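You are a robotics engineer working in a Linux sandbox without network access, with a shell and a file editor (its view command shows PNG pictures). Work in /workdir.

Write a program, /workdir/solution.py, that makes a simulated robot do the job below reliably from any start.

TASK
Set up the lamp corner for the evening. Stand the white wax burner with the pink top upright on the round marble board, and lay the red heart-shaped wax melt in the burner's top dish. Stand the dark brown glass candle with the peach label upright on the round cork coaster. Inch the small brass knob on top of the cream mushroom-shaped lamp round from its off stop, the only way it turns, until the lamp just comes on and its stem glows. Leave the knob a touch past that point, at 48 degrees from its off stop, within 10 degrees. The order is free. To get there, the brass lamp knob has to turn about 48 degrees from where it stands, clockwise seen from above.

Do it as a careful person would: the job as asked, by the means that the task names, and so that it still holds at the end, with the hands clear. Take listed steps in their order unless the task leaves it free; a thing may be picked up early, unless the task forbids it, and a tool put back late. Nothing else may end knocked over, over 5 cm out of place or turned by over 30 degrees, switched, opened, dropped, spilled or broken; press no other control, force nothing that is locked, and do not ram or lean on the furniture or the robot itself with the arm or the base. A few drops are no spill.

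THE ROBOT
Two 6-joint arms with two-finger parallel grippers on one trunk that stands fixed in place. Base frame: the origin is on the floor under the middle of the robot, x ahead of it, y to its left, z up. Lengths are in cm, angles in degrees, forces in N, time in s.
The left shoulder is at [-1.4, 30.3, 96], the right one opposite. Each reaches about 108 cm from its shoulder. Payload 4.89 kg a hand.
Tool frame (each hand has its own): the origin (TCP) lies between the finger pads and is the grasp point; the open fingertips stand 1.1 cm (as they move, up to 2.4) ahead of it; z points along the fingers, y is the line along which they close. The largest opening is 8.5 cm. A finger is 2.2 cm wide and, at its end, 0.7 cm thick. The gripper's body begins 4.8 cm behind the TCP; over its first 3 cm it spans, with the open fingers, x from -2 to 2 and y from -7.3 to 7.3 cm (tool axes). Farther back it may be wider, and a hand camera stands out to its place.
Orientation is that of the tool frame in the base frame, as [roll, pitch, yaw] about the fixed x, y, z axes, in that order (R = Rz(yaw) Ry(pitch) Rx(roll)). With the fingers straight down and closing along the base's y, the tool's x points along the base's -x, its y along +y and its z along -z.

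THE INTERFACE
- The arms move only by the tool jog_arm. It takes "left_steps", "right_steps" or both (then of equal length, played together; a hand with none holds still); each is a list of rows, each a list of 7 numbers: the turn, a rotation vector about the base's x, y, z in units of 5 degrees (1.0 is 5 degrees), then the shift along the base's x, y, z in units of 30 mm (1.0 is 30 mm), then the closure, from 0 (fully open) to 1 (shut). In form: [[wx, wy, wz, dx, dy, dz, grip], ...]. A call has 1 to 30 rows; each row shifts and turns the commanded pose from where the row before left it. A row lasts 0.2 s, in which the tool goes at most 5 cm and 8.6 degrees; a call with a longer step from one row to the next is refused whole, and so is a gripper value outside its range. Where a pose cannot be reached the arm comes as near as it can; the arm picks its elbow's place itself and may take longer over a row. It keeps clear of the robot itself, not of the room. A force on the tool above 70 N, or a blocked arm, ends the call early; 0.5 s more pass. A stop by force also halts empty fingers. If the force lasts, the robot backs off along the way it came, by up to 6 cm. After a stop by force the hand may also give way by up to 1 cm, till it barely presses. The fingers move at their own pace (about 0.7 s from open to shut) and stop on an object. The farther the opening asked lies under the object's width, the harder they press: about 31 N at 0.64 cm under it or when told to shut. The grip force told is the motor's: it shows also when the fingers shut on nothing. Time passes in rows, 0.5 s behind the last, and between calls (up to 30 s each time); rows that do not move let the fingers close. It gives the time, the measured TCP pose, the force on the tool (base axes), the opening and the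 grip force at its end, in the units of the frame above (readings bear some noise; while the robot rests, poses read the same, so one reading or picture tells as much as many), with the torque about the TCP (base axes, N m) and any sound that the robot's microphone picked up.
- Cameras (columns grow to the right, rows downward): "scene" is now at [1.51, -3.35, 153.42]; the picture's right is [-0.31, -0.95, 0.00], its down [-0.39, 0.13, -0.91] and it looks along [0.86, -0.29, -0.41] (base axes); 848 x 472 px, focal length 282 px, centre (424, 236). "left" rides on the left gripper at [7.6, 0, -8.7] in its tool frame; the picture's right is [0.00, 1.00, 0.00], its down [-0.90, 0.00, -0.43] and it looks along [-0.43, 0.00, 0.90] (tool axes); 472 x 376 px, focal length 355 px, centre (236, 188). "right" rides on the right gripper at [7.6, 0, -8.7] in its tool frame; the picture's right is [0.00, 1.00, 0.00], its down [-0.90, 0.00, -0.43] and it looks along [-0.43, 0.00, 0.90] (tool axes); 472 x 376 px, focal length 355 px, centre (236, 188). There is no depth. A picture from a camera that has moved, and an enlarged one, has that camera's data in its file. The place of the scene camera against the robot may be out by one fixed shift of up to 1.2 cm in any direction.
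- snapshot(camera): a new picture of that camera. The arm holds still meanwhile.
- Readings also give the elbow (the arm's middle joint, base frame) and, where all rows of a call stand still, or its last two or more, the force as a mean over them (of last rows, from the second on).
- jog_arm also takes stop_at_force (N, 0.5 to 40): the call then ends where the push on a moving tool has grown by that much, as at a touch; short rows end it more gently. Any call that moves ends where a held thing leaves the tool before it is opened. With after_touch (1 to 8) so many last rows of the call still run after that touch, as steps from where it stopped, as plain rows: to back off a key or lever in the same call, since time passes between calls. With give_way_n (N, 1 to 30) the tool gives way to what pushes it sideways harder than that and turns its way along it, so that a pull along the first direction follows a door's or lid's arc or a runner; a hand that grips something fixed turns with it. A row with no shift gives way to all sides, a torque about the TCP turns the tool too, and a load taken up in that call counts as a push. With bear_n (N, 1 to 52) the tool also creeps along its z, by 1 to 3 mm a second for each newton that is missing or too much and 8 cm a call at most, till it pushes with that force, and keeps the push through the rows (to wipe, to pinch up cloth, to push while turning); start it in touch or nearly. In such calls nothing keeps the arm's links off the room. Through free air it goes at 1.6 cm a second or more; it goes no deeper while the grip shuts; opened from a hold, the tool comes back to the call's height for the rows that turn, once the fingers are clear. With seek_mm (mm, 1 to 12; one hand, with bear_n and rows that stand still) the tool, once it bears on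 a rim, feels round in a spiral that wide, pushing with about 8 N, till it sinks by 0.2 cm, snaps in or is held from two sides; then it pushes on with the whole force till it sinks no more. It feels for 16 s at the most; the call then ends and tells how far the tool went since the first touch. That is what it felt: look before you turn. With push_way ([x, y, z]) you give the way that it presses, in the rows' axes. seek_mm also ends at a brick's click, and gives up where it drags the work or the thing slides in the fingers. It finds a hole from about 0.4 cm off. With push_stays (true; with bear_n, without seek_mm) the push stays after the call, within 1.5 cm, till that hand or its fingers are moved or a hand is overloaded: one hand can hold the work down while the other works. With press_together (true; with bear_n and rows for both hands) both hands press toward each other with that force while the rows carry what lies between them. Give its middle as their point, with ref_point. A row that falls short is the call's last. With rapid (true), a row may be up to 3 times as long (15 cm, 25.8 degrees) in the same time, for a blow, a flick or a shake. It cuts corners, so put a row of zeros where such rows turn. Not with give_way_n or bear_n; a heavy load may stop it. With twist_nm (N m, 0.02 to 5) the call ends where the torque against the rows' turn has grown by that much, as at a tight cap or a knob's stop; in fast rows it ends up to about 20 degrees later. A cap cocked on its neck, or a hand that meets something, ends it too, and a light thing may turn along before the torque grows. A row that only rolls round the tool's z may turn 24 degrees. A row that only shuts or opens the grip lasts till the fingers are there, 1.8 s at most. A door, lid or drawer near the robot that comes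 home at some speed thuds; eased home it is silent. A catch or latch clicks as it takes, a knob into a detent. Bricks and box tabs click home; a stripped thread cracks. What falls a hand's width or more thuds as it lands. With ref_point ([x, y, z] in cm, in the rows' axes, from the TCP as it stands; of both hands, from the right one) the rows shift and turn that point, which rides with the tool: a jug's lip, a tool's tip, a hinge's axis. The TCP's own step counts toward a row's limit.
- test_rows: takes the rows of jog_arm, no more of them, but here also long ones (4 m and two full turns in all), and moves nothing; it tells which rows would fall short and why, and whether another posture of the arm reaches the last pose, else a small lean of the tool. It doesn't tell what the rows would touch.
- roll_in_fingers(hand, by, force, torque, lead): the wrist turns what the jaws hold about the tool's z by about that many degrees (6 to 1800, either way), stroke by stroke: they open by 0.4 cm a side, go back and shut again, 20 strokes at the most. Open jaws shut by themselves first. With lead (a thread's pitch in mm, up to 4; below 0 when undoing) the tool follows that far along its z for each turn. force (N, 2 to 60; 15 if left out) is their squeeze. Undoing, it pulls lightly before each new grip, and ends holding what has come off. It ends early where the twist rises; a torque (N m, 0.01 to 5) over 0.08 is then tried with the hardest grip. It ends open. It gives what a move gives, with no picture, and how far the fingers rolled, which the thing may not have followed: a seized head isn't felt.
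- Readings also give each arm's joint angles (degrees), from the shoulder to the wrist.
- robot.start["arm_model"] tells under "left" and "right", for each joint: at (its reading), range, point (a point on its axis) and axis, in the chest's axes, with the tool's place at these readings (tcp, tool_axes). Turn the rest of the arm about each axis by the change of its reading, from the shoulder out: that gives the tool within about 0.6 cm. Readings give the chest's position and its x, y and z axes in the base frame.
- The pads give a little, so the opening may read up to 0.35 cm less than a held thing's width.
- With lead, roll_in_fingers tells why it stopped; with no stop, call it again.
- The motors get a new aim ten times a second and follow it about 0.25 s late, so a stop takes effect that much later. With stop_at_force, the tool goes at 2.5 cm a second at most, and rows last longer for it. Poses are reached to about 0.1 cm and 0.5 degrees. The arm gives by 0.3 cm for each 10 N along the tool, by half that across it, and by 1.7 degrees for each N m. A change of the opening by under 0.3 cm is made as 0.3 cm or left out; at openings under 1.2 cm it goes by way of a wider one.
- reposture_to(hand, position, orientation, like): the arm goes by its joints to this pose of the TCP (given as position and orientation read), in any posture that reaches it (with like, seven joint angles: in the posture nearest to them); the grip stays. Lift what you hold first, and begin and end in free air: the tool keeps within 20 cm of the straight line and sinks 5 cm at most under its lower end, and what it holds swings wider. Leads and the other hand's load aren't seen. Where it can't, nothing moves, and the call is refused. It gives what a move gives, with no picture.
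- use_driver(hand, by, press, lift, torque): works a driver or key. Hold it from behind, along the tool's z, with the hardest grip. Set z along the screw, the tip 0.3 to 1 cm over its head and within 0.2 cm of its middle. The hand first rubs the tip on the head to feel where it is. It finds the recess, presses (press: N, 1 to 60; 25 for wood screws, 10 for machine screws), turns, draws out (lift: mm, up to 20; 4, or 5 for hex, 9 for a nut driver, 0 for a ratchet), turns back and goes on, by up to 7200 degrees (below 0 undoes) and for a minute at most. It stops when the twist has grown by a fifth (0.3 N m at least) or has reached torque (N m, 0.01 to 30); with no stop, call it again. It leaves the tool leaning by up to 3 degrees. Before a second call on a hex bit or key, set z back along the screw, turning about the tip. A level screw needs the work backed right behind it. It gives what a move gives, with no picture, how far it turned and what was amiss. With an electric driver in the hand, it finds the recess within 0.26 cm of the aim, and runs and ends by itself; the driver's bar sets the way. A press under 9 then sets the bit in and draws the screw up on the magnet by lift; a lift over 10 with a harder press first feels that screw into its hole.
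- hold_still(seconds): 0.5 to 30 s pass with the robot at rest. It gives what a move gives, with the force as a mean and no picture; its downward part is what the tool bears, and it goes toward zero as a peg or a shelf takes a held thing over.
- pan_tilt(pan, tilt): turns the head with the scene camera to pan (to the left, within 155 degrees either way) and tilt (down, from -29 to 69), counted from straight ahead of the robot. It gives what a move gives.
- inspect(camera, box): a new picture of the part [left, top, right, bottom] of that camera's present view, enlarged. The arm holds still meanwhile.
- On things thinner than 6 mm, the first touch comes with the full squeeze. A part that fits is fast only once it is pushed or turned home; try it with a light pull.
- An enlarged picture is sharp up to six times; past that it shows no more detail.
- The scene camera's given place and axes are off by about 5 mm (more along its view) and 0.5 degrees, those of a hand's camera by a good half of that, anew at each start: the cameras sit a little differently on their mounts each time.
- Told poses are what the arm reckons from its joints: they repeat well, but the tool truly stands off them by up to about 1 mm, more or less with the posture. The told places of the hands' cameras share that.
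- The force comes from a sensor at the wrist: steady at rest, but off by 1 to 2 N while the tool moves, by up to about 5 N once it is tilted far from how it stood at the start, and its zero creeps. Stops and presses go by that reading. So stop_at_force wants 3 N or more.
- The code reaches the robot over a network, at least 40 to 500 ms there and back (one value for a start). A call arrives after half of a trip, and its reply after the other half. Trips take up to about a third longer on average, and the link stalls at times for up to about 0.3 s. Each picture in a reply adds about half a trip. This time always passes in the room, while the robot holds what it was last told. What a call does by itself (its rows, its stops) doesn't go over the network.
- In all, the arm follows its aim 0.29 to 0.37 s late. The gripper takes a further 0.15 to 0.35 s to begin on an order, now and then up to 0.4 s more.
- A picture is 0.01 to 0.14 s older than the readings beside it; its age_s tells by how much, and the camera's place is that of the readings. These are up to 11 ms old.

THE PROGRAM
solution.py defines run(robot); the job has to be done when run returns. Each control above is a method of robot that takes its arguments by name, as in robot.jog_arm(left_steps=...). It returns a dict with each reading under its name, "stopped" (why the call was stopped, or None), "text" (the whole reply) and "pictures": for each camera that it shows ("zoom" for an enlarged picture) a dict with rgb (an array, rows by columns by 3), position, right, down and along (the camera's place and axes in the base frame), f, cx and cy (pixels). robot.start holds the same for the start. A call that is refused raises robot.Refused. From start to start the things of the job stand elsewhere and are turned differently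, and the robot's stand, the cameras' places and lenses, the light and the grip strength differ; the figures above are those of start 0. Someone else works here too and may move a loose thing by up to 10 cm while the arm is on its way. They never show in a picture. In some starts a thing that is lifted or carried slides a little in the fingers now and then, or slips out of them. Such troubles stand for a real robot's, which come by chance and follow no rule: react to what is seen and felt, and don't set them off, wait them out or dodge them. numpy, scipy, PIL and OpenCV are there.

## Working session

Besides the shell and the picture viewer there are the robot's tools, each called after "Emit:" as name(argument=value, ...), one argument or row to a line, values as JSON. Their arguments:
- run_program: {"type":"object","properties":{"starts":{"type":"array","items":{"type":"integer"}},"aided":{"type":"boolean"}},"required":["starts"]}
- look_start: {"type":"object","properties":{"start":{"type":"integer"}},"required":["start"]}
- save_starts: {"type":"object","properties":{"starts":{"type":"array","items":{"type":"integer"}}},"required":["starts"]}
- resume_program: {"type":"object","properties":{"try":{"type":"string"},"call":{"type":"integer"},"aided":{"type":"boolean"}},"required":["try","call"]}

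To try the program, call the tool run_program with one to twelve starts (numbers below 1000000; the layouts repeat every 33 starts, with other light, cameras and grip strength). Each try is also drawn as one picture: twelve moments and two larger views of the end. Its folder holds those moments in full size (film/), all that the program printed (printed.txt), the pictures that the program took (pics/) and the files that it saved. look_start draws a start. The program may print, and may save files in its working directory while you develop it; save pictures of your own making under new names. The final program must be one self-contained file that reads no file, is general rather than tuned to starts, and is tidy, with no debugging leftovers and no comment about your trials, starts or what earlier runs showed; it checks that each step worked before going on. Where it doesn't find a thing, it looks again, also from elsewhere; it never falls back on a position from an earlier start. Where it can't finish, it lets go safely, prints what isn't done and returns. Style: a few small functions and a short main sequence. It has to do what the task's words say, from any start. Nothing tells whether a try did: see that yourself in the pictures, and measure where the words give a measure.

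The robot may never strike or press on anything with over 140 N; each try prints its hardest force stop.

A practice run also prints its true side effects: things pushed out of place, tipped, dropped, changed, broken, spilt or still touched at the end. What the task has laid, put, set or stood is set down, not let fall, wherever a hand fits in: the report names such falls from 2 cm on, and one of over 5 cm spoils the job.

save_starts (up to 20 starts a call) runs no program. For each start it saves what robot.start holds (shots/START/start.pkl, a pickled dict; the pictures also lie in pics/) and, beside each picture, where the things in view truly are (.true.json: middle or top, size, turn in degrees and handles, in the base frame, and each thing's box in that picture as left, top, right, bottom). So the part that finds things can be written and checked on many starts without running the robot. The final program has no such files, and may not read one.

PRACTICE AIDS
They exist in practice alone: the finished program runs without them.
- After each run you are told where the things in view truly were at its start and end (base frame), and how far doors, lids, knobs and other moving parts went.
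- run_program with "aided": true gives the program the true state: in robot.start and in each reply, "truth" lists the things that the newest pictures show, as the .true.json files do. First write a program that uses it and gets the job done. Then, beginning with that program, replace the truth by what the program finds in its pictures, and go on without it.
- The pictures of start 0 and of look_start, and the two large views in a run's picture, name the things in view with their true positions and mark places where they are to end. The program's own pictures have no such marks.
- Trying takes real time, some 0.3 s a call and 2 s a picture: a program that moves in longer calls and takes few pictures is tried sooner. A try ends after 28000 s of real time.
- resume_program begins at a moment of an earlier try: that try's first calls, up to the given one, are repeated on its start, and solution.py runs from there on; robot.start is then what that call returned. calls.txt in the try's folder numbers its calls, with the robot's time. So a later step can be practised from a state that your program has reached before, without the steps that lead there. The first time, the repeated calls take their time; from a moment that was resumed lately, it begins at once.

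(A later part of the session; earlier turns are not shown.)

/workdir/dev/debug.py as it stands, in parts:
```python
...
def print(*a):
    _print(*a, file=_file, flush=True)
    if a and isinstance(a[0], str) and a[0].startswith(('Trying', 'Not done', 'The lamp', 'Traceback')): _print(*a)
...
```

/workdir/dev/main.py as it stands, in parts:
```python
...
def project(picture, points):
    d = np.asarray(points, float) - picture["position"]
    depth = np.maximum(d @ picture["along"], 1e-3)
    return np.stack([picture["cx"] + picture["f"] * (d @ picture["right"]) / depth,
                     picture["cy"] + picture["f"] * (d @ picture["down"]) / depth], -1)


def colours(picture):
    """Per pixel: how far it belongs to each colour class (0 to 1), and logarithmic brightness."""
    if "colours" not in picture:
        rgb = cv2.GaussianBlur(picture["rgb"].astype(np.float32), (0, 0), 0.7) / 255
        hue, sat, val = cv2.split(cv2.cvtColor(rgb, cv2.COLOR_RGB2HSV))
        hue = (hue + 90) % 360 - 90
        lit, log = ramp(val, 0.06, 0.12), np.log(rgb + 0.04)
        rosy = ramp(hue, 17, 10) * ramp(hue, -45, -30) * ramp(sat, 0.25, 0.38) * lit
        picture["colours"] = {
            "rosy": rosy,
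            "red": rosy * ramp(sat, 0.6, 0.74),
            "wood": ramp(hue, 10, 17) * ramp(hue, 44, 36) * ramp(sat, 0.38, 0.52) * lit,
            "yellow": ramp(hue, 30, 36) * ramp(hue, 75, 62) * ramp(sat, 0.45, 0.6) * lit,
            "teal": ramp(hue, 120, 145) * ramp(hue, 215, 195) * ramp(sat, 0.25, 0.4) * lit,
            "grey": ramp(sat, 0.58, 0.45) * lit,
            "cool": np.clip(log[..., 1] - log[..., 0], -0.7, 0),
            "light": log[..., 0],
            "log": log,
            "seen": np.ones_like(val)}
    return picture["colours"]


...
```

Emit:
run_program(
  starts=[7,8,9,10,11,12,13,14,15,16,17,18],
  aided=true,
)

```text
start 7: the program ran to its end; ended at 318 s after 181 calls; force stops 0; side effects: none; picture: runs/008_start7/film.png
truly, at the start (base frame, cm): wax burner middle [77.7, -21.3, 96.3], turned -71.0 degrees; marble board top [73.2, -42.5, 92.6], turned 180.0 degrees; wax melt middle [64.6, 0.1, 91.6], turned 114.0 degrees; wax burner dish top [77.7, -21.3, 99.4], turned -71.0 degrees; jar candle middle [59.2, 8.3, 94.6], turned 103.0 degrees; cork coaster middle [62.7, -14.8, 91.3], turned 119.0 degrees; brass lamp knob middle [99.3, -42.2, 122.2], turned to 0.0 degrees (shut 0.0, open 90.0)
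truly, at the end (base frame, cm): wax burner middle [69.0, -37.9, 97.9], turned -85.0 degrees; marble board top [73.2, -42.5, 92.6], turned 180.0 degrees; wax melt middle [69.2, -38.0, 101.6], turned 22.0 degrees; wax burner dish top [69.0, -37.9, 101.0], turned -85.0 degrees; jar candle middle [63.0, -14.8, 95.2], turned 85.0 degrees; cork coaster middle [62.7, -14.8, 91.3], turned 119.0 degrees; brass lamp knob middle [99.3, -42.2, 122.2], turned to 47.8 degrees (shut 0.0, open 90.0)
truly, parts that move: brass lamp knob turns from 0 (shut) to 90 (open) degrees: 0 at the start, 0 to 47.8 on the way, 47.8 at the end; speaker play button slides from 0 (shut) to 3 (open) mm: -0 at the start, -0 to -0 on the way, -0 at the end; volume up button slides from 0 (shut) to 3 (open) mm: -0 at the start, -0 to -0 on the way, -0 at the end; volume down button slides from 0 (shut) to 3 (open) mm: -0 at the start, -0 to -0 on the way, -0 at the end; left socket switch turns from -10 (shut) to 10 (open) degrees: 10 at the start, 10 to 10 on the way, 10 at the end
The lamp corner is set up.

start 8: the program ran to its end; ended at 360 s after 184 calls; force stops 0; side effects: none; picture: runs/008_start8/film.png
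truly, at the start (base frame, cm): wax burner middle [78.2, -14.5, 96.3], turned -116.0 degrees; marble board top [78.2, -42.5, 92.6], turned 180.0 degrees; wax melt middle [63.5, -11.5, 91.6], turned 92.0 degrees; wax burner dish top [78.2, -14.5, 99.4], turned -116.0 degrees; jar candle middle [70.3, 8.2, 94.6], turned -94.0 degrees; cork coaster middle [86.4, 4.7, 91.3], turned -133.0 degrees; brass lamp knob middle [104.3, -42.2, 122.2], turned to 0.0 degrees (shut 0.0, open 90.0)
truly, at the end (base frame, cm): wax burner middle [74.7, -37.8, 97.9], turned -135.0 degrees; marble board top [78.2, -42.5, 92.6], turned 180.0 degrees; wax melt middle [74.9, -38.1, 101.6], turned 66.0 degrees; wax burner dish top [74.7, -37.8, 101.0], turned -135.0 degrees; jar candle middle [86.6, 4.7, 95.2], turned -91.0 degrees; cork coaster middle [86.4, 4.7, 91.3], turned -133.0 degrees; brass lamp knob middle [104.3, -42.2, 122.2], turned to 46.9 degrees (shut 0.0, open 90.0)
truly, parts that move: brass lamp knob turns from 0 (shut) to 90 (open) degrees: 0 at the start, 0 to 46.9 on the way, 46.9 at the end; speaker play button slides from 0 (shut) to 3 (open) mm: -0 at the start, -0 to -0 on the way, -0 at the end; volume down button slides from 0 (shut) to 3 (open) mm: -0 at the start, -0 to -0 on the way, -0 at the end; pod lid turns from 0 (shut) to 95 (open) degrees: -0 at the start, -0 to -0 on the way, -0 at the end; top baking drawer slides from 0 (shut) to 390 (open) mm: 0 at the start, 0 to 0 on the way, 0 at the end; volume up button slides from 0 (shut) to 3 (open) mm: -0 at the start, -0 to -0 on the way, -0 at the end
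The lamp corner is set up.

start 9: the program ran to its end; ended at 726 s after 353 calls; force stops 0; side effects: none; picture: runs/008_start9/film.png
truly, at the start (base frame, cm): wax burner middle [74.7, -11.8, 96.3], turned -157.0 degrees; marble board top [78.2, -42.5, 92.6], turned 180.0 degrees; wax melt middle [74.2, -2.1, 91.6], turned -22.0 degrees; wax burner dish top [74.7, -11.8, 99.4], turned -157.0 degrees; jar candle middle [65.1, 3.8, 94.6], turned 17.0 degrees; cork coaster middle [97.2, 4.2, 91.3], turned -39.0 degrees
truly, at the end (base frame, cm): wax burner middle [74.4, -38.1, 97.9], turned -177.0 degrees; marble board top [78.2, -42.5, 92.6], turned 180.0 degrees; wax melt middle [74.0, -38.4, 101.6], turned -34.0 degrees; wax burner dish top [74.4, -38.1, 101.0], turned -177.0 degrees; jar candle middle [97.2, 4.1, 95.2], turned 28.0 degrees; cork coaster middle [97.2, 4.2, 91.3], turned -39.0 degrees; brass lamp knob middle [104.3, -42.2, 122.2], turned to 47.8 degrees (shut 0.0, open 90.0)
truly, parts that move: brass lamp knob turns from 0 (shut) to 90 (open) degrees: 0 at the start, 0 to 47.8 on the way, 47.8 at the end; speaker play button slides from 0 (shut) to 3 (open) mm: -0 at the start, -0 to -0 on the way, -0 at the end; volume down button slides from 0 (shut) to 3 (open) mm: -0 at the start, -0 to -0 on the way, -0 at the end; pod lid turns from 0 (shut) to 95 (open) degrees: -0 at the start, -0 to -0 on the way, -0 at the end; volume up button slides from 0 (shut) to 3 (open) mm: -0 at the start, -0 to -0 on the way, -0 at the end
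Trying again: the burner is not where it was seen
Trying again: the burner is nowhere to be seen
Trying again: the burner is nowhere to be seen
Trying again: the burner is nowhere to be seen
Trying again: the burner is nowhere to be seen
Trying again: the burner is nowhere to be seen
Trying again: the burner is nowhere to be seen
Trying again: the burner is nowhere to be seen
Trying again: the burner is nowhere to be seen
Trying again: the burner is nowhere to be seen
Not done: the burner is not on the board; the melt is not in the burner's dish

start 10: the program ran to its end; ended at 317 s after 181 calls; force stops 0; side effects: none; picture: runs/008_start10/film.png
truly, at the start (base frame, cm): wax burner middle [75.1, -18.6, 96.3], turned 22.0 degrees; marble board top [73.2, -47.5, 92.6], turned 180.0 degrees; wax melt middle [65.5, -27.0, 91.6], turned -153.0 degrees; wax burner dish top [75.1, -18.6, 99.4], turned 22.0 degrees; jar candle middle [64.6, -7.5, 94.6], turned 74.0 degrees; cork coaster middle [87.9, -16.0, 91.3], turned 162.0 degrees
truly, at the end (base frame, cm): wax burner middle [69.3, -42.7, 97.9], turned -1.0 degrees; marble board top [73.2, -47.5, 92.6], turned 180.0 degrees; wax melt middle [69.2, -42.5, 101.6], turned -168.0 degrees; wax burner dish top [69.3, -42.7, 101.0], turned -1.0 degrees; jar candle middle [88.2, -16.0, 95.2], turned 61.0 degrees; cork coaster middle [87.9, -16.0, 91.3], turned 162.0 degrees; brass lamp knob middle [99.3, -47.2, 122.2], turned to 45.1 degrees (shut 0.0, open 90.0)
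truly, parts that move: brass lamp knob turns from 0 (shut) to 90 (open) degrees: 0 at the start, 0 to 45.1 on the way, 45.1 at the end; speaker play button slides from 0 (shut) to 3 (open) mm: -0 at the start, -0 to -0 on the way, -0 at the end; volume up button slides from 0 (shut) to 3 (open) mm: -0 at the start, -0 to -0 on the way, -0 at the end; volume down button slides from 0 (shut) to 3 (open) mm: -0 at the start, -0 to -0 on the way, -0 at the end; left socket switch turns from -10 (shut) to 10 (open) degrees: 10 at the start, 10 to 10 on the way, 10 at the end
The lamp corner is set up.

start 11: the program ran to its end; ended at 351 s after 183 calls; force stops 0; side effects: none; picture: runs/008_start11/film.png
truly, at the start (base frame, cm): wax burner middle [79.1, -14.9, 96.3], turned -30.0 degrees; marble board top [73.2, -37.5, 92.6], turned -180.0 degrees; wax melt middle [65.7, -14.6, 91.6], turned 35.0 degrees; wax burner dish top [79.1, -14.9, 99.4], turned -30.0 degrees; jar candle middle [59.5, 7.1, 94.6], turned 105.0 degrees; cork coaster middle [77.0, 7.0, 91.3], turned -65.0 degrees; brass lamp knob middle [99.3, -37.2, 122.2], turned to 0.0 degrees (shut 0.0, open 90.0)
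truly, at the end (base frame, cm): wax burner middle [69.5, -33.0, 97.9], turned -42.0 degrees; marble board top [73.2, -37.5, 92.6], turned -180.0 degrees; wax melt middle [69.7, -33.1, 101.6], turned 34.0 degrees; wax burner dish top [69.5, -33.0, 101.0], turned -42.0 degrees; jar candle middle [77.0, 7.0, 95.2], turned 111.0 degrees; cork coaster middle [77.0, 7.0, 91.3], turned -66.0 degrees; brass lamp knob middle [99.3, -37.2, 122.2], turned to 45.7 degrees (shut 0.0, open 90.0)
truly, parts that move: brass lamp knob turns from 0 (shut) to 90 (open) degrees: 0 at the start, 0 to 45.7 on the way, 45.7 at the end; speaker play button slides from 0 (shut) to 3 (open) mm: -0 at the start, -0 to -0 on the way, -0 at the end; volume down button slides from 0 (shut) to 3 (open) mm: -0 at the start, -0 to -0 on the way, -0 at the end; pod lid turns from 0 (shut) to 95 (open) degrees: -0 at the start, -0 to -0 on the way, -0 at the end; volume up button slides from 0 (shut) to 3 (open) mm: -0 at the start, -0 to -0 on the way, -0 at the end
The lamp corner is set up.

start 12: the program ran to its end; ended at 366 s after 181 calls; force stops 0; side effects: none; picture: runs/008_start12/film.png
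truly, at the start (base frame, cm): wax burner middle [87.1, -17.6, 96.3], turned -146.0 degrees; marble board top [73.2, -42.5, 92.6], turned 180.0 degrees; wax melt middle [69.2, -24.6, 91.6], turned -160.0 degrees; wax burner dish top [87.1, -17.6, 99.4], turned -146.0 degrees; jar candle middle [61.3, 4.3, 94.6], turned -50.0 degrees; cork coaster middle [88.0, -0.4, 91.3], turned -75.0 degrees; brass lamp knob middle [99.3, -42.2, 122.2], turned to 0.0 degrees (shut 0.0, open 90.0)
truly, at the end (base frame, cm): wax burner middle [69.3, -38.1, 97.9], turned -174.0 degrees; marble board top [73.2, -42.5, 92.6], turned 180.0 degrees; wax melt middle [68.8, -37.8, 101.6], turned -113.0 degrees; wax burner dish top [69.3, -38.1, 101.0], turned -174.0 degrees; jar candle middle [88.0, -0.3, 95.2], turned -62.0 degrees; cork coaster middle [88.0, -0.5, 91.3], turned -75.0 degrees; brass lamp knob middle [99.3, -42.2, 122.2], turned to 47.0 degrees (shut 0.0, open 90.0)
truly, parts that move: brass lamp knob turns from 0 (shut) to 90 (open) degrees: 0 at the start, 0 to 47 on the way, 47 at the end; speaker play button slides from 0 (shut) to 3 (open) mm: -0 at the start, -0 to -0 on the way, -0 at the end; volume down button slides from 0 (shut) to 3 (open) mm: -0 at the start, -0 to -0 on the way, -0 at the end; pod lid turns from 0 (shut) to 95 (open) degrees: -0 at the start, -0 to -0 on the way, -0 at the end; volume up button slides from 0 (shut) to 3 (open) mm: -0 at the start, -0 to -0 on the way, -0 at the end
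The lamp corner is set up.

start 13: the program ran to its end; ended at 339 s after 181 calls; force stops 0; side effects: none; picture: runs/008_start13/film.png
truly, at the start (base frame, cm): wax burner middle [90.8, -3.7, 96.3], turned 22.0 degrees; marble board top [78.2, -42.5, 92.6], turned 180.0 degrees; wax melt middle [65.7, -15.8, 91.6], turned -90.0 degrees; wax burner dish top [90.8, -3.7, 99.4], turned 22.0 degrees; jar candle middle [66.5, 10.9, 94.6], turned 38.0 degrees; cork coaster middle [76.4, -3.4, 91.3], turned 7.0 degrees; brass lamp knob middle [104.3, -42.2, 122.2], turned to 0.0 degrees (shut 0.0, open 90.0)
truly, at the end (base frame, cm): wax burner middle [74.3, -38.1, 97.9], turned 2.0 degrees; marble board top [78.2, -42.5, 92.6], turned 180.0 degrees; wax melt middle [74.2, -38.0, 101.6], turned -95.0 degrees; wax burner dish top [74.3, -38.1, 101.0], turned 2.0 degrees; jar candle middle [76.5, -3.3, 95.2], turned 26.0 degrees; cork coaster middle [76.4, -3.4, 91.3], turned 7.0 degrees; brass lamp knob middle [104.3, -42.2, 122.2], turned to 48.3 degrees (shut 0.0, open 90.0)
truly, parts that move: brass lamp knob turns from 0 (shut) to 90 (open) degrees: 0 at the start, 0 to 48.3 on the way, 48.3 at the end; speaker play button slides from 0 (shut) to 3 (open) mm: -0 at the start, -0 to -0 on the way, -0 at the end; volume down button slides from 0 (shut) to 3 (open) mm: -0 at the start, -0 to -0 on the way, -0 at the end; volume up button slides from 0 (shut) to 3 (open) mm: -0 at the start, -0 to -0 on the way, -0 at the end; pod lid turns from 0 (shut) to 95 (open) degrees: -0 at the start, -0 to -0 on the way, -0 at the end; top baking drawer slides from 0 (shut) to 390 (open) mm: 0 at the start, 0 to 0 on the way, 0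 at the end
The lamp corner is set up.

start 14: the program ran to its end; ended at 340 s after 183 calls; force stops 0; side effects: none; picture: runs/008_start14/film.png
truly, at the start (base frame, cm): wax burner middle [82.1, -12.5, 96.3], turned 49.0 degrees; marble board top [73.2, -37.5, 92.6], turned 180.0 degrees; wax melt middle [70.2, -4.5, 91.6], turned -178.0 degrees; wax burner dish top [82.1, -12.5, 99.4], turned 49.0 degrees; jar candle middle [62.0, 5.3, 94.6], turned -146.0 degrees; cork coaster middle [79.1, 14.8, 91.3], turned 128.0 degrees; brass lamp knob middle [99.3, -37.2, 122.2], turned to 0.0 degrees (shut 0.0, open 90.0)
truly, at the end (base frame, cm): wax burner middle [69.5, -33.2, 97.9], turned 21.0 degrees; marble board top [73.2, -37.5, 92.6], turned 180.0 degrees; wax melt middle [69.6, -32.9, 101.6], turned 159.0 degrees; wax burner dish top [69.5, -33.2, 101.0], turned 21.0 degrees; jar candle middle [79.1, 14.8, 95.2], turned -88.0 degrees; cork coaster middle [79.1, 14.8, 91.3], turned 128.0 degrees; brass lamp knob middle [99.3, -37.2, 122.2], turned to 46.9 degrees (shut 0.0, open 90.0)
truly, parts that move: brass lamp knob turns from 0 (shut) to 90 (open) degrees: 0 at the start, 0 to 46.9 on the way, 46.9 at the end; speaker play button slides from 0 (shut) to 3 (open) mm: -0 at the start, -0 to -0 on the way, -0 at the end; volume down button slides from 0 (shut) to 3 (open) mm: -0 at the start, -0 to -0 on the way, -0 at the end; pod lid turns from 0 (shut) to 95 (open) degrees: -0 at the start, -0 to -0 on the way, -0 at the end; top baking drawer slides from 0 (shut) to 390 (open) mm: 0 at the start, 0 to 0 on the way, 0 at the end; volume up button slides from 0 (shut) to 3 (open) mm: -0 at the start, -0 to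 -0 on the way, -0 at the end
The lamp corner is set up.

start 15: the program ran to its end; ended at 311 s after 181 calls; force stops 0; side effects: none; picture: runs/008_start15/film.png
truly, at the start (base frame, cm): wax burner middle [89.1, -21.7, 96.3], turned 146.0 degrees; marble board top [73.2, -47.5, 92.6], turned -180.0 degrees; wax melt middle [63.5, -14.9, 91.6], turned 113.0 degrees; wax burner dish top [89.1, -21.7, 99.4], turned 146.0 degrees; jar candle middle [79.9, 1.8, 94.6], turned 143.0 degrees; cork coaster middle [96.9, -3.7, 91.3], turned 18.0 degrees; brass lamp knob middle [99.3, -47.2, 122.2], turned to 0.0 degrees (shut 0.0, open 90.0)
truly, at the end (base frame, cm): wax burner middle [69.6, -43.2, 97.9], turned 134.0 degrees; marble board top [73.2, -47.5, 92.6], turned 180.0 degrees; wax melt middle [69.6, -43.1, 101.6], turned 87.0 degrees; wax burner dish top [69.6, -43.2, 101.0], turned 134.0 degrees; jar candle middle [97.0, -3.5, 95.2], turned 136.0 degrees; cork coaster middle [96.9, -3.7, 91.3], turned 18.0 degrees; brass lamp knob middle [99.3, -47.2, 122.2], turned to 47.1 degrees (shut 0.0, open 90.0)
truly, parts that move: brass lamp knob turns from 0 (shut) to 90 (open) degrees: 0 at the start, 0 to 47.4 on the way, 47.1 at the end; speaker play button slides from 0 (shut) to 3 (open) mm: -0 at the start, -0 to -0 on the way, -0 at the end; volume up button slides from 0 (shut) to 3 (open) mm: -0 at the start, -0 to -0 on the way, -0 at the end; pod lid turns from 0 (shut) to 95 (open) degrees: -0 at the start, -0 to -0 on the way, -0 at the end; top baking drawer slides from 0 (shut) to 390 (open) mm: 0 at the start, 0 to 0 on the way, 0 at the end; volume down button slides from 0 (shut) to 3 (open) mm: -0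 at the start, -0 to -0 on the way, -0 at the end
The lamp corner is set up.

start 16: the program ran to its end; ended at 331 s after 182 calls; force stops 0; side effects: none; picture: runs/008_start16/film.png
truly, at the start (base frame, cm): wax burner middle [61.4, -15.4, 96.3], turned 174.0 degrees; marble board top [73.2, -37.5, 92.6], turned 180.0 degrees; wax melt middle [84.1, -16.8, 91.6], turned -98.0 degrees; wax burner dish top [61.4, -15.4, 99.4], turned 174.0 degrees; jar candle middle [69.8, 14.1, 94.6], turned -20.0 degrees; cork coaster middle [64.0, 0.0, 91.3], turned 30.0 degrees; brass lamp knob middle [99.3, -37.2, 122.2], turned to 0.0 degrees (shut 0.0, open 90.0)
truly, at the end (base frame, cm): wax burner middle [69.3, -32.9, 97.9], turned 153.0 degrees; marble board top [73.2, -37.5, 92.6], turned 180.0 degrees; wax melt middle [69.1, -32.8, 101.6], turned -93.0 degrees; wax burner dish top [69.3, -32.9, 101.0], turned 153.0 degrees; jar candle middle [64.2, -0.1, 95.2], turned -32.0 degrees; cork coaster middle [64.0, 0.0, 91.3], turned 30.0 degrees; brass lamp knob middle [99.3, -37.2, 122.2], turned to 48.4 degrees (shut 0.0, open 90.0)
truly, parts that move: brass lamp knob turns from 0 (shut) to 90 (open) degrees: 0 at the start, 0 to 48.4 on the way, 48.4 at the end; speaker play button slides from 0 (shut) to 3 (open) mm: -0 at the start, -0 to -0 on the way, -0 at the end; volume down button slides from 0 (shut) to 3 (open) mm: -0 at the start, -0 to -0 on the way, -0 at the end; pod lid turns from 0 (shut) to 95 (open) degrees: -0 at the start, -0 to -0 on the way, -0 at the end; top baking drawer slides from 0 (shut) to 390 (open) mm: 0 at the start, 0 to 0 on the way, 0 at the end; volume up button slides from 0 (shut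) to 3 (open) mm: -0 at the start, -0 to -0 on the way, -0 at the end
The lamp corner is set up.

start 17: the program ran to its end; ended at 310 s after 181 calls; force stops 0; side effects: none; picture: runs/008_start17/film.png
truly, at the start (base frame, cm): wax burner middle [75.9, -20.2, 96.3], turned 41.0 degrees; marble board top [73.2, -47.5, 92.6], turned 180.0 degrees; wax melt middle [58.2, -24.9, 91.6], turned -70.0 degrees; wax burner dish top [75.9, -20.2, 99.4], turned 41.0 degrees; jar candle middle [62.5, -2.0, 94.6], turned -50.0 degrees; cork coaster middle [61.7, -16.0, 91.3], turned -180.0 degrees; brass lamp knob middle [99.3, -47.2, 122.2], turned to 0.0 degrees (shut 0.0, open 90.0)
truly, at the end (base frame, cm): wax burner middle [69.9, -42.8, 97.9], turned 32.0 degrees; marble board top [73.2, -47.5, 92.6], turned 180.0 degrees; wax melt middle [69.5, -42.3, 101.6], turned -132.0 degrees; wax burner dish top [69.9, -42.8, 101.0], turned 32.0 degrees; jar candle middle [61.7, -15.9, 95.2], turned -60.0 degrees; cork coaster middle [61.7, -16.0, 91.3], turned -180.0 degrees; brass lamp knob middle [99.3, -47.2, 122.2], turned to 46.6 degrees (shut 0.0, open 90.0)
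truly, parts that move: brass lamp knob turns from 0 (shut) to 90 (open) degrees: 0 at the start, 0 to 47.2 on the way, 46.6 at the end; speaker play button slides from 0 (shut) to 3 (open) mm: -0 at the start, -0 to -0 on the way, -0 at the end; volume up button slides from 0 (shut) to 3 (open) mm: -0 at the start, -0 to -0 on the way, -0 at the end
The lamp corner is set up.

start 18: the program ran to its end; ended at 322 s after 183 calls; force stops 0; side effects: none; picture: runs/008_start18/film.png
truly, at the start (base frame, cm): wax burner middle [61.2, -1.9, 96.3], turned -106.0 degrees; marble board top [73.2, -42.5, 92.6], turned 180.0 degrees; wax melt middle [61.8, -23.6, 91.6], turned -177.0 degrees; wax burner dish top [61.2, -1.9, 99.4], turned -106.0 degrees; jar candle middle [71.8, 11.6, 94.6], turned -102.0 degrees; cork coaster middle [93.0, -19.3, 91.3], turned 86.0 degrees; brass lamp knob middle [99.3, -42.2, 122.2], turned to 0.0 degrees (shut 0.0, open 90.0)
truly, at the end (base frame, cm): wax burner middle [69.2, -38.2, 97.9], turned -139.0 degrees; marble board top [73.2, -42.5, 92.6], turned 180.0 degrees; wax melt middle [69.1, -38.0, 101.6], turned 169.0 degrees; wax burner dish top [69.2, -38.2, 101.0], turned -139.0 degrees; jar candle middle [93.0, -19.3, 95.2], turned -142.0 degrees; cork coaster middle [93.0, -19.3, 91.3], turned 86.0 degrees; brass lamp knob middle [99.3, -42.2, 122.2], turned to 43.5 degrees (shut 0.0, open 90.0)
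truly, parts that move: brass lamp knob turns from 0 (shut) to 90 (open) degrees: 0 at the start, 0 to 44.9 on the way, 43.5 at the end; speaker play button slides from 0 (shut) to 3 (open) mm: -0 at the start, -0 to -0 on the way, -0 at the end; volume up button slides from 0 (shut) to 3 (open) mm: -0 at the start, -0 to -0 on the way, -0 at the end; volume down button slides from 0 (shut) to 3 (open) mm: -0 at the start, -0 to -0 on the way, -0 at the end; pod lid turns from 0 (shut) to 95 (open) degrees: -0 at the start, -0 to -0 on the way, -0 at the end; top baking drawer slides from 0 (shut) to 390 (open) mm: 0 at the start, 0 to 0 on the way, 0 at the end
The lamp corner is set up.
```

```bash
cd /workdir && grep -h -E "PLAN|Trying|STOPPED|SOUND|HELD" runs/008_start*/log.txt | grep -v nowhere| sed -E 's/glance (right|left).*HELD centre-foot//' | cut -c1-80 | paste - - | head -50; sed -n 8,40p runs/008_start9/log.txt | cut -c1-200
```

```text
  [11] PLAN burner right Grip(tilt=0, side=1) 19 -1	  [19]  [-0.03  0.32  5.11] tilt 2
  [44] PLAN melt right Grip(tilt=0, side=0) 14 -1	  [52]  [-0.06  0.13  0.64] tilt 1
  [77] PLAN candle right Grip(tilt=5, side=0) 30 18	  [85]  [ 0.11 -0.11  3.59] tilt 0
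  [11] PLAN burner right Grip(tilt=0, side=1) 20 8	  [19]  [0.02 0.2  5.22] tilt 1
  [44] PLAN melt right Grip(tilt=0, side=0) 10 8	  [52]  [ 0.14 -0.24  0.6 ] tilt 1
  [78] PLAN candle left Grip(tilt=0, side=0) -33 -26	  [87]  [-0.08  0.03  3.61] tilt 0
  [11] PLAN burner right Grip(tilt=5, side=1) 32 3	  [19]  [0.09 0.18 5.13] tilt 2
  [44] PLAN melt right Grip(tilt=0, side=0) -45 4	  [52]  [-0.53  0.17  0.63] tilt 0
  [77] PLAN candle right Grip(tilt=15, side=0) 40 27	  [85]  [-0.02 -0.15  3.59] tilt 0
  [11] PLAN burner right Grip(tilt=20, side=1) 24 3	  [19]  [0.09 0.26 5.23] tilt 1
  [44] PLAN melt right Grip(tilt=0, side=0) 9 3	  [52]  [-0.22  0.24  0.58] tilt 0
  [77] PLAN candle right Grip(tilt=0, side=0) 41 29	  [85]  [-0.08 -0.09  3.59] tilt 0
  [11] PLAN burner right Grip(tilt=0, side=1) 36 8	  [19]  [-0.01  0.08  5.24] tilt 1
  [44] PLAN melt right Grip(tilt=0, side=0) 30 8	  [52]  [0.14 0.26 0.67] tilt 0
  [78] PLAN candle left Grip(tilt=0, side=0) -33 25	  [87]  [-0.08 -0.06  3.63] tilt 0
  [11] PLAN burner right Grip(tilt=10, side=1) 14 -1	  [19]  [0.03 0.21 5.3 ] tilt 1
  [44] PLAN melt right Grip(tilt=0, side=0) 25 -1	  [52]  [-0.14 -0.04  0.63] tilt 0
  [77] PLAN candle right Grip(tilt=25, side=0) 31 23	  [85]  [-0.07  0.08  3.58] tilt 1
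  [11] PLAN burner right Grip(tilt=0, side=1) 26 8	  [19]  [-0.11  0.37  5.2 ] tilt 1
  [44] PLAN melt right Grip(tilt=0, side=0) 3 8	  [52]  [-0.18  0.12  0.57] tilt 0
  [78] PLAN candle left Grip(tilt=0, side=0) -24 -36	  [86]  [-0.16  0.14  3.61] tilt 0
  [11] PLAN burner right Grip(tilt=0, side=1) 17 -1	  [19]  [0.08 0.2  5.18] tilt 1
  [44] PLAN melt right Grip(tilt=0, side=0) 63 -1	  [52]  [-0.47  0.28  0.61] tilt 0
  [77] PLAN candle right Grip(tilt=0, side=0) 35 25	  [85]  [-0.16 -0.09  3.57] tilt 0
  [11] PLAN burner right Grip(tilt=0, side=1) 36 3	  [19]  [-0.08  0.15  5.19] tilt 1
  [44] PLAN melt right Grip(tilt=0, side=0) 18 3	  [52]  [-0.07  0.15  0.62] tilt 1
  [78] PLAN candle right Grip(tilt=10, side=0) 39 0	  [87]  [-0.18  0.01  3.63] tilt 0
  [11] PLAN burner right Grip(tilt=0, side=1) 16 3	  [19]  [0.08 0.36 5.21] tilt 1
  [44] PLAN melt right Grip(tilt=0, side=0) 96 4	  [52]  [ 0.37 -0.02  0.64] tilt 0
  [77] PLAN candle right Grip(tilt=0, side=0) 43 26	  [85]  [0.21 0.13 3.57] tilt 0
  [11] PLAN burner right Grip(tilt=0, side=1) 21 3	  [19]  [-0.1   0.29  5.15] tilt 2
  [44] PLAN melt right Grip(tilt=0, side=0) 28 3	  [52]  [ 0.07 -0.2   0.6 ] tilt 0
  [77] PLAN candle left Grip(tilt=10, side=0) -28 -25	  [86]  [0.01 0.13 3.57] tilt 0
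  [11] PLAN burner right Grip(tilt=0, side=1) 24 3	  [19]  [-0.1   0.26  5.11] tilt 2
  [44] PLAN melt right Grip(tilt=0, side=0) 15 3	  [52]  [-0.41 -0.27  0.58] tilt 0
  [78] PLAN candle left Grip(tilt=25, side=0) -33 -23	  [87]  [-0.24 -0.04  3.61] tilt 0
Trying again: the burner is not where it was seen	
  [19] glance right   HELD centre-foot [-0.1   0.26  5.11] tilt 2
  [22] feel_down left 1.04 F [-1.  -0.4 -1.5]
  [26] glance right burner [ 74.4 -38.1  92.6] err[0. 0.] 
[31 51.7s] survey board[ 78.1 -42.2  91. ] pot[ 81.9 -50.   92.6] coaster[97.4  4.  91. ] burner[ 74.4 -38.1  92.6] candle[65.5  2.7 91. ] melt[74.5 -1.9 91. ] mug[96.1 24.5 91. ] lamp[108.9 -43.5  91
  [33] glance right board [ 78.15 -42.3   91.  ] err[-0.05  0.2 ] 
  [35] glance right burner [ 74.4 -38.1  92.6] err[0. 0.] 
[40 67.5s] survey board[ 77.9 -42.3  91. ] pot[ 81.7 -49.7  92.6] coaster[97.4  4.  91. ] burner[ 74.4 -38.1  92.6] candle[65.5  2.7 91. ] melt[74.5 -1.9 91. ] mug[96.1 24.5 91. ] lamp[108.9 -43.5  91
  [42] glance right burner [ 74.4 -38.1  92.6] err[0. 0.] 
  [44] glance right melt [74.35 -1.85 91.  ] err[0.15 0.25] 
  [44] PLAN melt right Grip(tilt=0, side=0) 15 3
  [46] glance right melt [74.4  -1.85 91.  ] err[0.2  0.25] 
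  [48] feel_down left 0.01 F [-0.6  0.2  0.5]
  [49] shut 2.8 19.8 F [-0.6  0.2  0.8]
  [52] glance right burner [ 74.4  -38.05  92.6 ] err[0.   0.05]  HELD centre-foot [-0.41 -0.27  0.58] tilt 0
  [55] feel_down left 0.81 F [-1.3 -0.1  1.4]
  [59] glance right melt [ 74.2  -38.15 101.  ] err[0.2  0.25] 
[64 115.2s] survey board[ 78.1 -42.2  91. ] pot[ 81.7 -49.7  92.6] coaster[97.4  4.1 91. ] burner[ 74.4 -38.1  92.6] candle[65.2  3.8 91. ] melt[ 74.2 -38.1 101. ] mug[96.1 24.5 91. ] lamp[108.9 -43.5
  [66] glance right burner [ 74.4 -38.1  92.6] err[0. 0.] 
  [68] glance right melt [ 74.2  -38.15 101.  ] err[0.2  0.25] 
[73 130.5s] survey board[ 77.9 -42.3  91. ] pot[ 82.  -50.   92.6] coaster[97.4  4.1 91. ] burner[ 74.4 -38.1  92.6] candle[65.2  3.8 91. ] melt[ 74.2 -38.1 101. ] mug[96.1 24.5 91. ] lamp[108.9 -43.5
  [75] glance left coaster [97.35  4.1  91.  ] err[ 0.15 -0.1 ] 
  [78] glance right candle [65.15  3.7  91.  ] err[ 0.05 -0.1 ] 
  [78] PLAN candle left Grip(tilt=25, side=0) -33 -23
  [81] glance left candle [65.3  3.7 91. ] err[ 0.2 -0.1] 
  [83] feel_down left 0.06 F [ 0.7 -0.3  0.7]
  [84] shut 6.33 19.8 F [ 0.7 -0.4  3. ]
  [87] glance left coaster [97.45  4.1  91.  ] err[ 0.25 -0.1 ]  HELD centre-foot [-0.24 -0.04  3.61] tilt 0
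  [90] feel_down left 0.90 F [ 0.8 -0.3 -1. ]
  [94] glance left candle [97.5   4.05 91.6 ] err[ 0.3  -0.05] 
[99 191.4s] survey board[ 77.9 -42.3  91. ] pot[ 82.  -50.   92.6] coaster[97.4  4.1 91. ] burner[ 74.4 -38.1  92.6] candle[97.5  4.1 91.6] melt[ 74.2 -38.1 101. ] mug[96.1 24.5 91. ] lamp[108.9 -43.5
  [101] glance left coaster [97.4   4.05 91.  ] err[ 0.2  -0.15] 
  [103] glance left candle [97.3  4.  91.6] err[ 0.1 -0.1] 
[108 207.8s] survey board[ 77.9 -42.3  91. ] pot[ 82.  -50.   92.6] coaster[97.4  4.1 91. ] burner[ 74.4 -38.1  92.6] candle[97.3  4.  91.6] melt[ 74.2 -38.1 101. ] mug[96.1 24.5 91. ] lamp[108.9 -43.
```

```bash
cd /workdir && sed -n 41,62p runs/008_start9/log.txt | cut -c1-120; ls runs/008_start9/pics | sed -n 1,400p | grep png | tr '\n' ' ' | cut -c1-1500; cat dev/sheet.py; cat runs/008_start9/pics/$(ls runs/008_start9/pics | grep json | sed -n 20p) | head -c 700
```

```text
  [111] glance right lamp [104.  -42.3  91. ] err[-0.3 -0.1] now0.0 
  [113] glance right lamp [104.   -42.25  91.  ] err[-0.3  -0.05] now0.0 
  knob 0.0
  [115] feel_down left 0.11 F [-0.9  0.9  0. ]
  [116] shut 5.77 20.2 F [ 0.1 -0.6 -0.5]
  [121] glance right lamp [104.   -42.25  91.  ] err[-0.3  -0.05] now25.1 
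  knob 24.6
  [123] feel_down left 0.01 F [-0.9  0.8  0.2]
  [124] shut 5.6 19.7 F [ 0.  -1.1  3.1]
  [129] glance right lamp [104.   -42.25  91.  ] err[-0.3  -0.05] now47.8 
  knob 47.2
[136 262.2s] survey board[ 77.9 -42.3  91. ] pot[ 82.  -50.   92.6] coaster[97.4  4.1 91. ] burner[ 74.4 -38.1  92.6] ca
  [139] glance right lamp [103.8  -42.25  91.  ] err[-0.5  -0.05] now47.8 
  [141] glance right lamp [103.95 -42.25  91.  ] err[-0.35 -0.05] now47.8 
  knob 46.4
[148 290.0s] survey board[ 77.9 -42.3  91. ] pot[ 82.  -50.   92.6] coaster[97.4  4.1 91. ] burner[ 74.4 -38.1  92.6] ca
  [150] glance right board [ 77.75 -42.55  91.  ] err[-0.45 -0.05] 
Trying again: the burner is not where it was seen
[157 305.6s] survey board[ 77.7 -42.7  91. ] pot[ 82.  -50.   92.6] coaster[97.4  4.1 91. ] candle[97.3  4.  91.6] melt[
  [159] glance right board [ 77.8 -42.6  91. ] err[-0.4 -0.1] 
  [161] glance right  
  [164] glance left  
000_left.png 000_right.png 000_scene.png 005_scene.png 006_zoom.png 007_zoom.png 008_zoom.png 011_right.png 013_right.png 016_right.png 024_right.png 032_right.png 035_scene.png 036_zoom.png 037_zoom.png 038_zoom.png 041_right.png 043_right.png 046_scene.png 047_zoom.png 048_zoom.png 049_zoom.png 052_right.png 054_right.png 057_right.png 065_right.png 073_right.png 076_scene.png 077_zoom.png 078_zoom.png 079_zoom.png 082_right.png 084_right.png 086_scene.png 087_zoom.png 088_zoom.png 089_zoom.png 092_left.png 096_right.png 100_left.png 107_left.png 115_left.png 118_scene.png 119_zoom.png 120_zoom.png 121_zoom.png 123_left.png 126_left.png 128_scene.png 129_zoom.png 130_zoom.png 131_zoom.png 135_right.png 137_right.png 146_right.png 155_right.png 160_scene.png 161_zoom.png 162_zoom.png 163_zoom.png 166_right.png 169_right.png 173_scene.png 174_zoom.png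 175_zoom.png 176_zoom.png 178_right.png 180_right.png 183_scene.png 184_zoom.png 185_zoom.png 186_zoom.png 188_right.png 190_right.png 194_left.png 197_right.png 199_right.png 202_right.png 204_right.png 206_scene.png 207_zoom.png 208_zoom.png 209_zoom.png 211_right.png 213_right.png 217_left.png 220_right.png 222_right.png 224_right.png 226_right.png 229_scene.png 230_zoom.png 231_zoom.png 232_zoom.png 234_right.png 236_right.png 239_left.png 243_right.png 245_right.png 247_right.png 249_right.png 251_scene.png 252_zoom.png 253_zoom.png 254_zoom.png 256_right.png 258_right.png 261_left.png 265_right.png 267_right.png 269_right.
import sys,glob
from PIL import Image, ImageDraw
def sheet(fs,out,W=1700,scale=1):
    ims=[Image.open(f).convert('RGB') for f in fs]
    ims=[i.resize((int(i.width*scale),int(i.height*scale)),Image.LANCZOS) for i in ims]
    x=y=h=0; pos=[]
    for i in ims:
        if x+i.width>W: x=0;y+=h;h=0
        pos.append((x,y)); x+=i.width; h=max(h,i.height)
    S=Image.new('RGB',(W,y+h)); d=ImageDraw.Draw(S)
    for i,p,f in zip(ims,pos,fs): S.paste(i,p); d.text((p[0]+3,p[1]+3),'/'.join(f.split('/')[-3:]).replace('/pics',''),fill=(0,255,0))
    S.save(out)
if __name__=='__main__':
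    sheet(sys.argv[3:],sys.argv[1],scale=float(sys.argv[2]))
{"position": [1.52, -1.76, 152.04], "right": [-0.1714, -0.9852, 0.0], "down": [-0.5204, 0.0905, -0.8491], "along": [0.8366, -0.1456, -0.5282], "f": 986.6, "cx": 696.8, "cy": 104.0, "age_s": 0.046}
```

```bash
cd /workdir && P=runs/008_start9/pics; python3 dev/sheet.py my/z.png 1 $P/082_right.png $P/178_right.png $P/180_right.png $P/190_right.png $P/176_zoom.png $P/137_right.png $P/155_right.png
```

```text
(no output)
```

View /workdir/my/z.png

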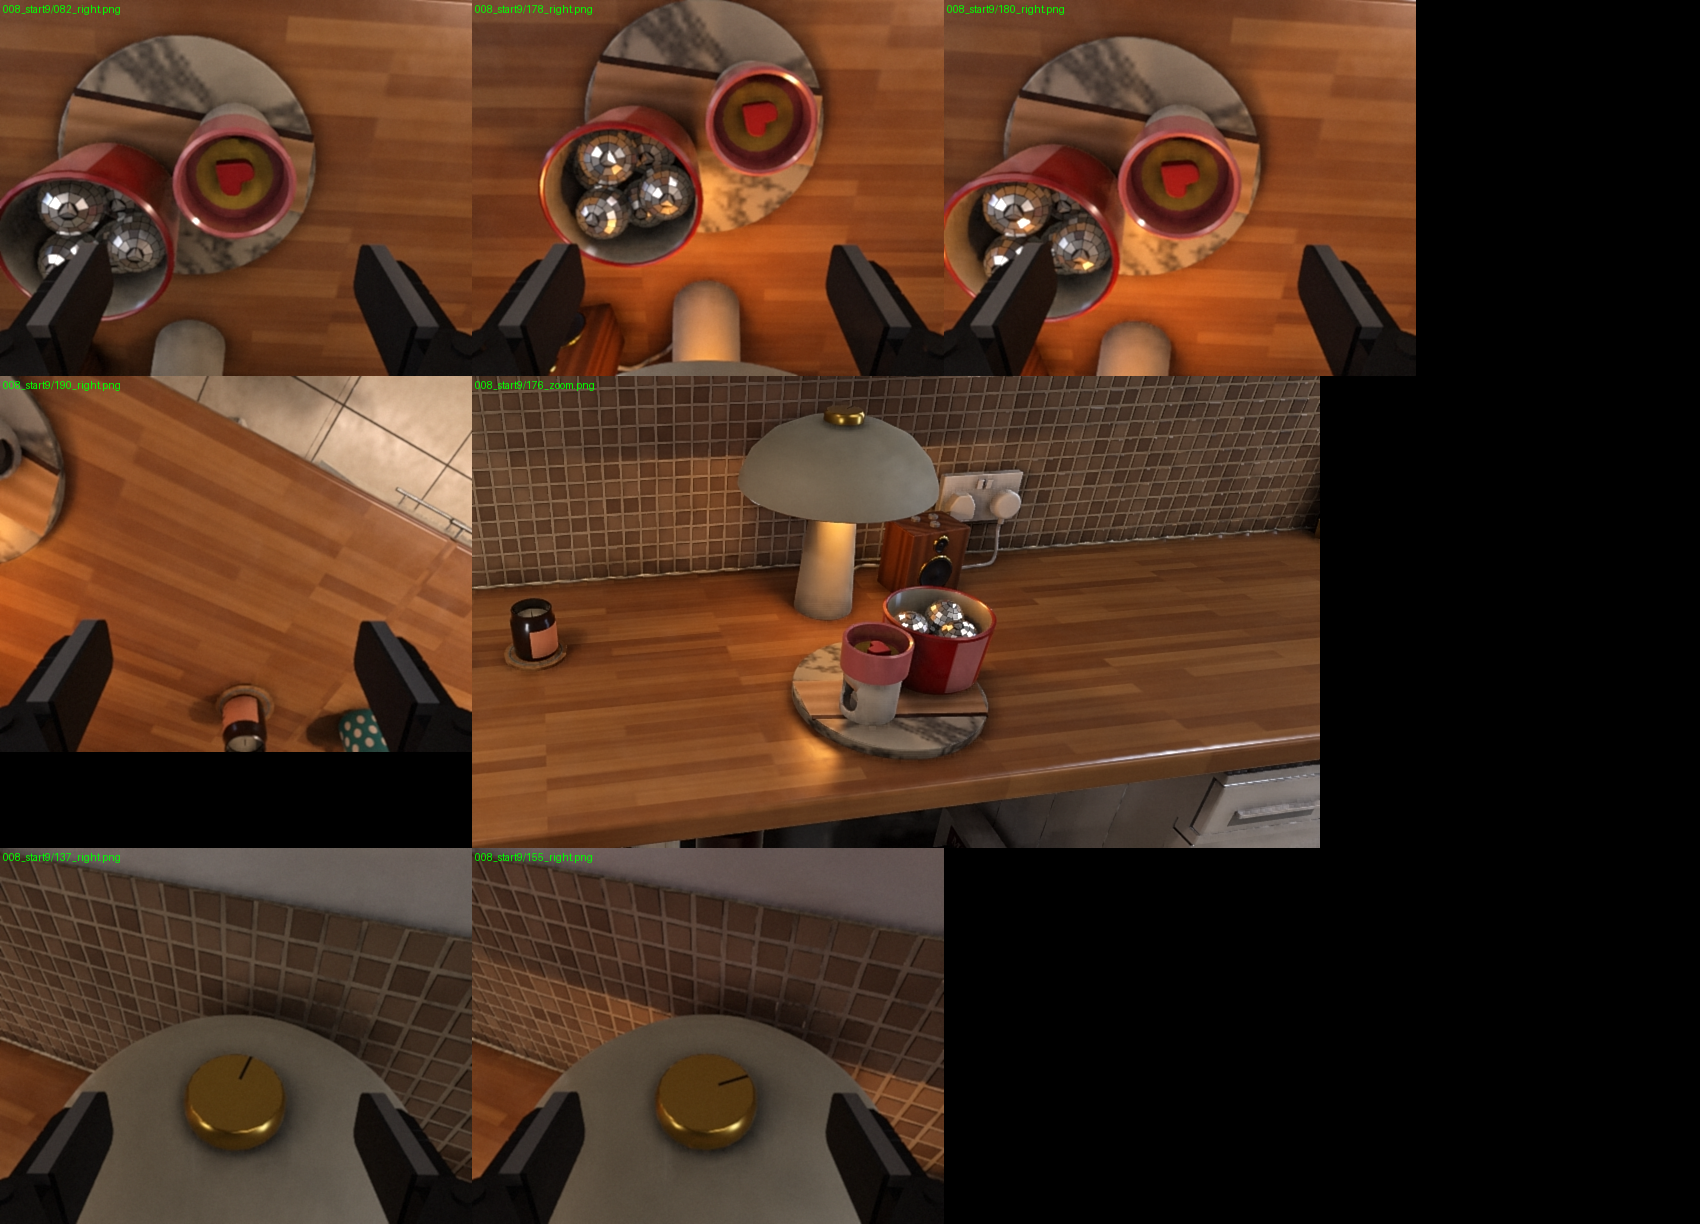

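```bash
cd /workdir && cat > dev/corpus.py <<'E'
import sys, glob, json, re, numpy as np, importlib.util
from PIL import Image
def mod(path='/workdir/dev/main.py'):
    spec = importlib.util.spec_from_file_location('m', path); m = importlib.util.module_from_spec(spec); spec.loader.exec_module(m); return m
def load(f):
    d = json.load(open(f[:-4] + '.json')); p = {k: np.array(v, float) if isinstance(v, list) else v for k, v in d.items() if k in ('position','right','down','along','f','cx','cy')}
    p['rgb'] = np.array(Image.open(f).convert('RGB')); p['file'] = f; return p
def final(run):
    f = glob.glob(run + '/log.txt') or [run + '/printed.txt']
    line = [l for l in open(f[0]) if 'survey' in l and 'burner' in l][-1]
    return {n: np.array(v.split(), float) for n, v in re.findall(r'(\w+)\[([-\d. ]+)\]', line.split('survey')[1])}
def pics(run, lo=0, hi=1e9, kind=''):
    return [f for f in sorted(glob.glob(run + '/pics/*.png')) if lo <= int(f.split('/')[-1].split('_')[0]) <= hi and re.search(kind, f.split('/')[-1])]
E
cat > /tmp/h.py <<'E'
import sys; sys.path.insert(0,'/workdir/dev')
from corpus import *
import cv2
m=mod()
for run in sorted(glob.glob('/workdir/runs/00[678]_*')):
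    at=final(run); out=[]
    fs=pics(run,78,90,'right')[:1]+pics(run,176,186,'right')[:1]
    for f in fs:
        p=load(f); a=np.radians(np.arange(0,360,10.)); c=np.stack([np.cos(a),np.sin(a),0*a],-1)
        for r,h in ((2.4,8.4),(4.0,10.5)):
            px=m.project(p,at['burner']+h*m.Z+r*c).astype(int)
            try: rgb=p['rgb'][px[:,1],px[:,0]]
            except: out.append('--'); continue
            hsv=cv2.cvtColor(np.median(rgb,0).astype(np.float32)[None,None]/255,cv2.COLOR_RGB2HSV)[0,0]
            out.append('%4.0f %.2f %.2f'%((hsv[0]+90)%360-90,*hsv[1:]))
    print(run[-12:],' | '.join(out))
E
python3 /tmp/h.py
```

```text
s/006_start0   38 0.77 0.35 |    2 0.49 0.57 |   32 0.80 0.38 |    7 0.58 0.65
s/007_start1   37 0.75 0.31 |    0 0.43 0.58 |   31 0.82 0.35 |    3 0.51 0.58
s/007_start2   35 0.81 0.25 |    4 0.48 0.46 |   31 0.83 0.30 |    6 0.53 0.48
s/007_start3   38 0.76 0.31 |    2 0.49 0.57 |   33 0.80 0.36 |    5 0.54 0.60
s/007_start4   38 0.78 0.32 |    3 0.48 0.38 |   32 0.79 0.39 |    8 0.60 0.72
s/007_start5   37 0.80 0.28 |    2 0.53 0.41 |   31 0.80 0.38 |    6 0.60 0.65
s/007_start6   36 0.78 0.34 |    2 0.49 0.59 |   31 0.81 0.45 |    5 0.57 0.73
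/008_start10   36 0.81 0.31 |    3 0.55 0.42 |   32 0.83 0.33 |    7 0.64 0.58
/008_start11   38 0.80 0.29 |    4 0.53 0.46 |   31 0.83 0.32 |    7 0.60 0.53
/008_start12   41 0.74 0.33 |    4 0.44 0.57 |   32 0.79 0.37 |    3 0.49 0.60
/008_start13   36 0.79 0.32 |    3 0.51 0.55 |   31 0.83 0.34 |    7 0.62 0.60
/008_start14   39 0.76 0.35 |    8 0.46 0.45 |   32 0.81 0.35 |   19 0.61 0.59
/008_start15   36 0.79 0.29 |    1 0.48 0.48 |   31 0.83 0.30 |    4 0.53 0.50
/008_start16   39 0.79 0.28 |    6 0.50 0.37 |   33 0.82 0.29 |   10 0.60 0.54
/008_start17   39 0.76 0.35 |   -2 0.43 0.63 |   33 0.81 0.39 |    3 0.51 0.65
/008_start18   35 0.80 0.26 |    2 0.51 0.38 |   30 0.85 0.33 |    9 0.61 0.61
s/008_start7   37 0.78 0.36 |   14 0.48 0.34 |   32 0.83 0.32 |   13 0.62 0.54
s/008_start8   36 0.80 0.29 |    5 0.50 0.51 |   33 0.83 0.35 |    7 0.58 0.63
s/008_start9   35 0.77 0.35 |    4 0.53 0.54 |   29 0.83 0.40 |   10 0.63 0.70
```

```bash
cd /workdir && sed -i 's/"yellow": ramp(hue, 30, 36)/"yellow": ramp(hue, 26, 34)/' dev/main.py && cat dev/main.py dev/debug.py > solution.py
```

```text
(no output)
```

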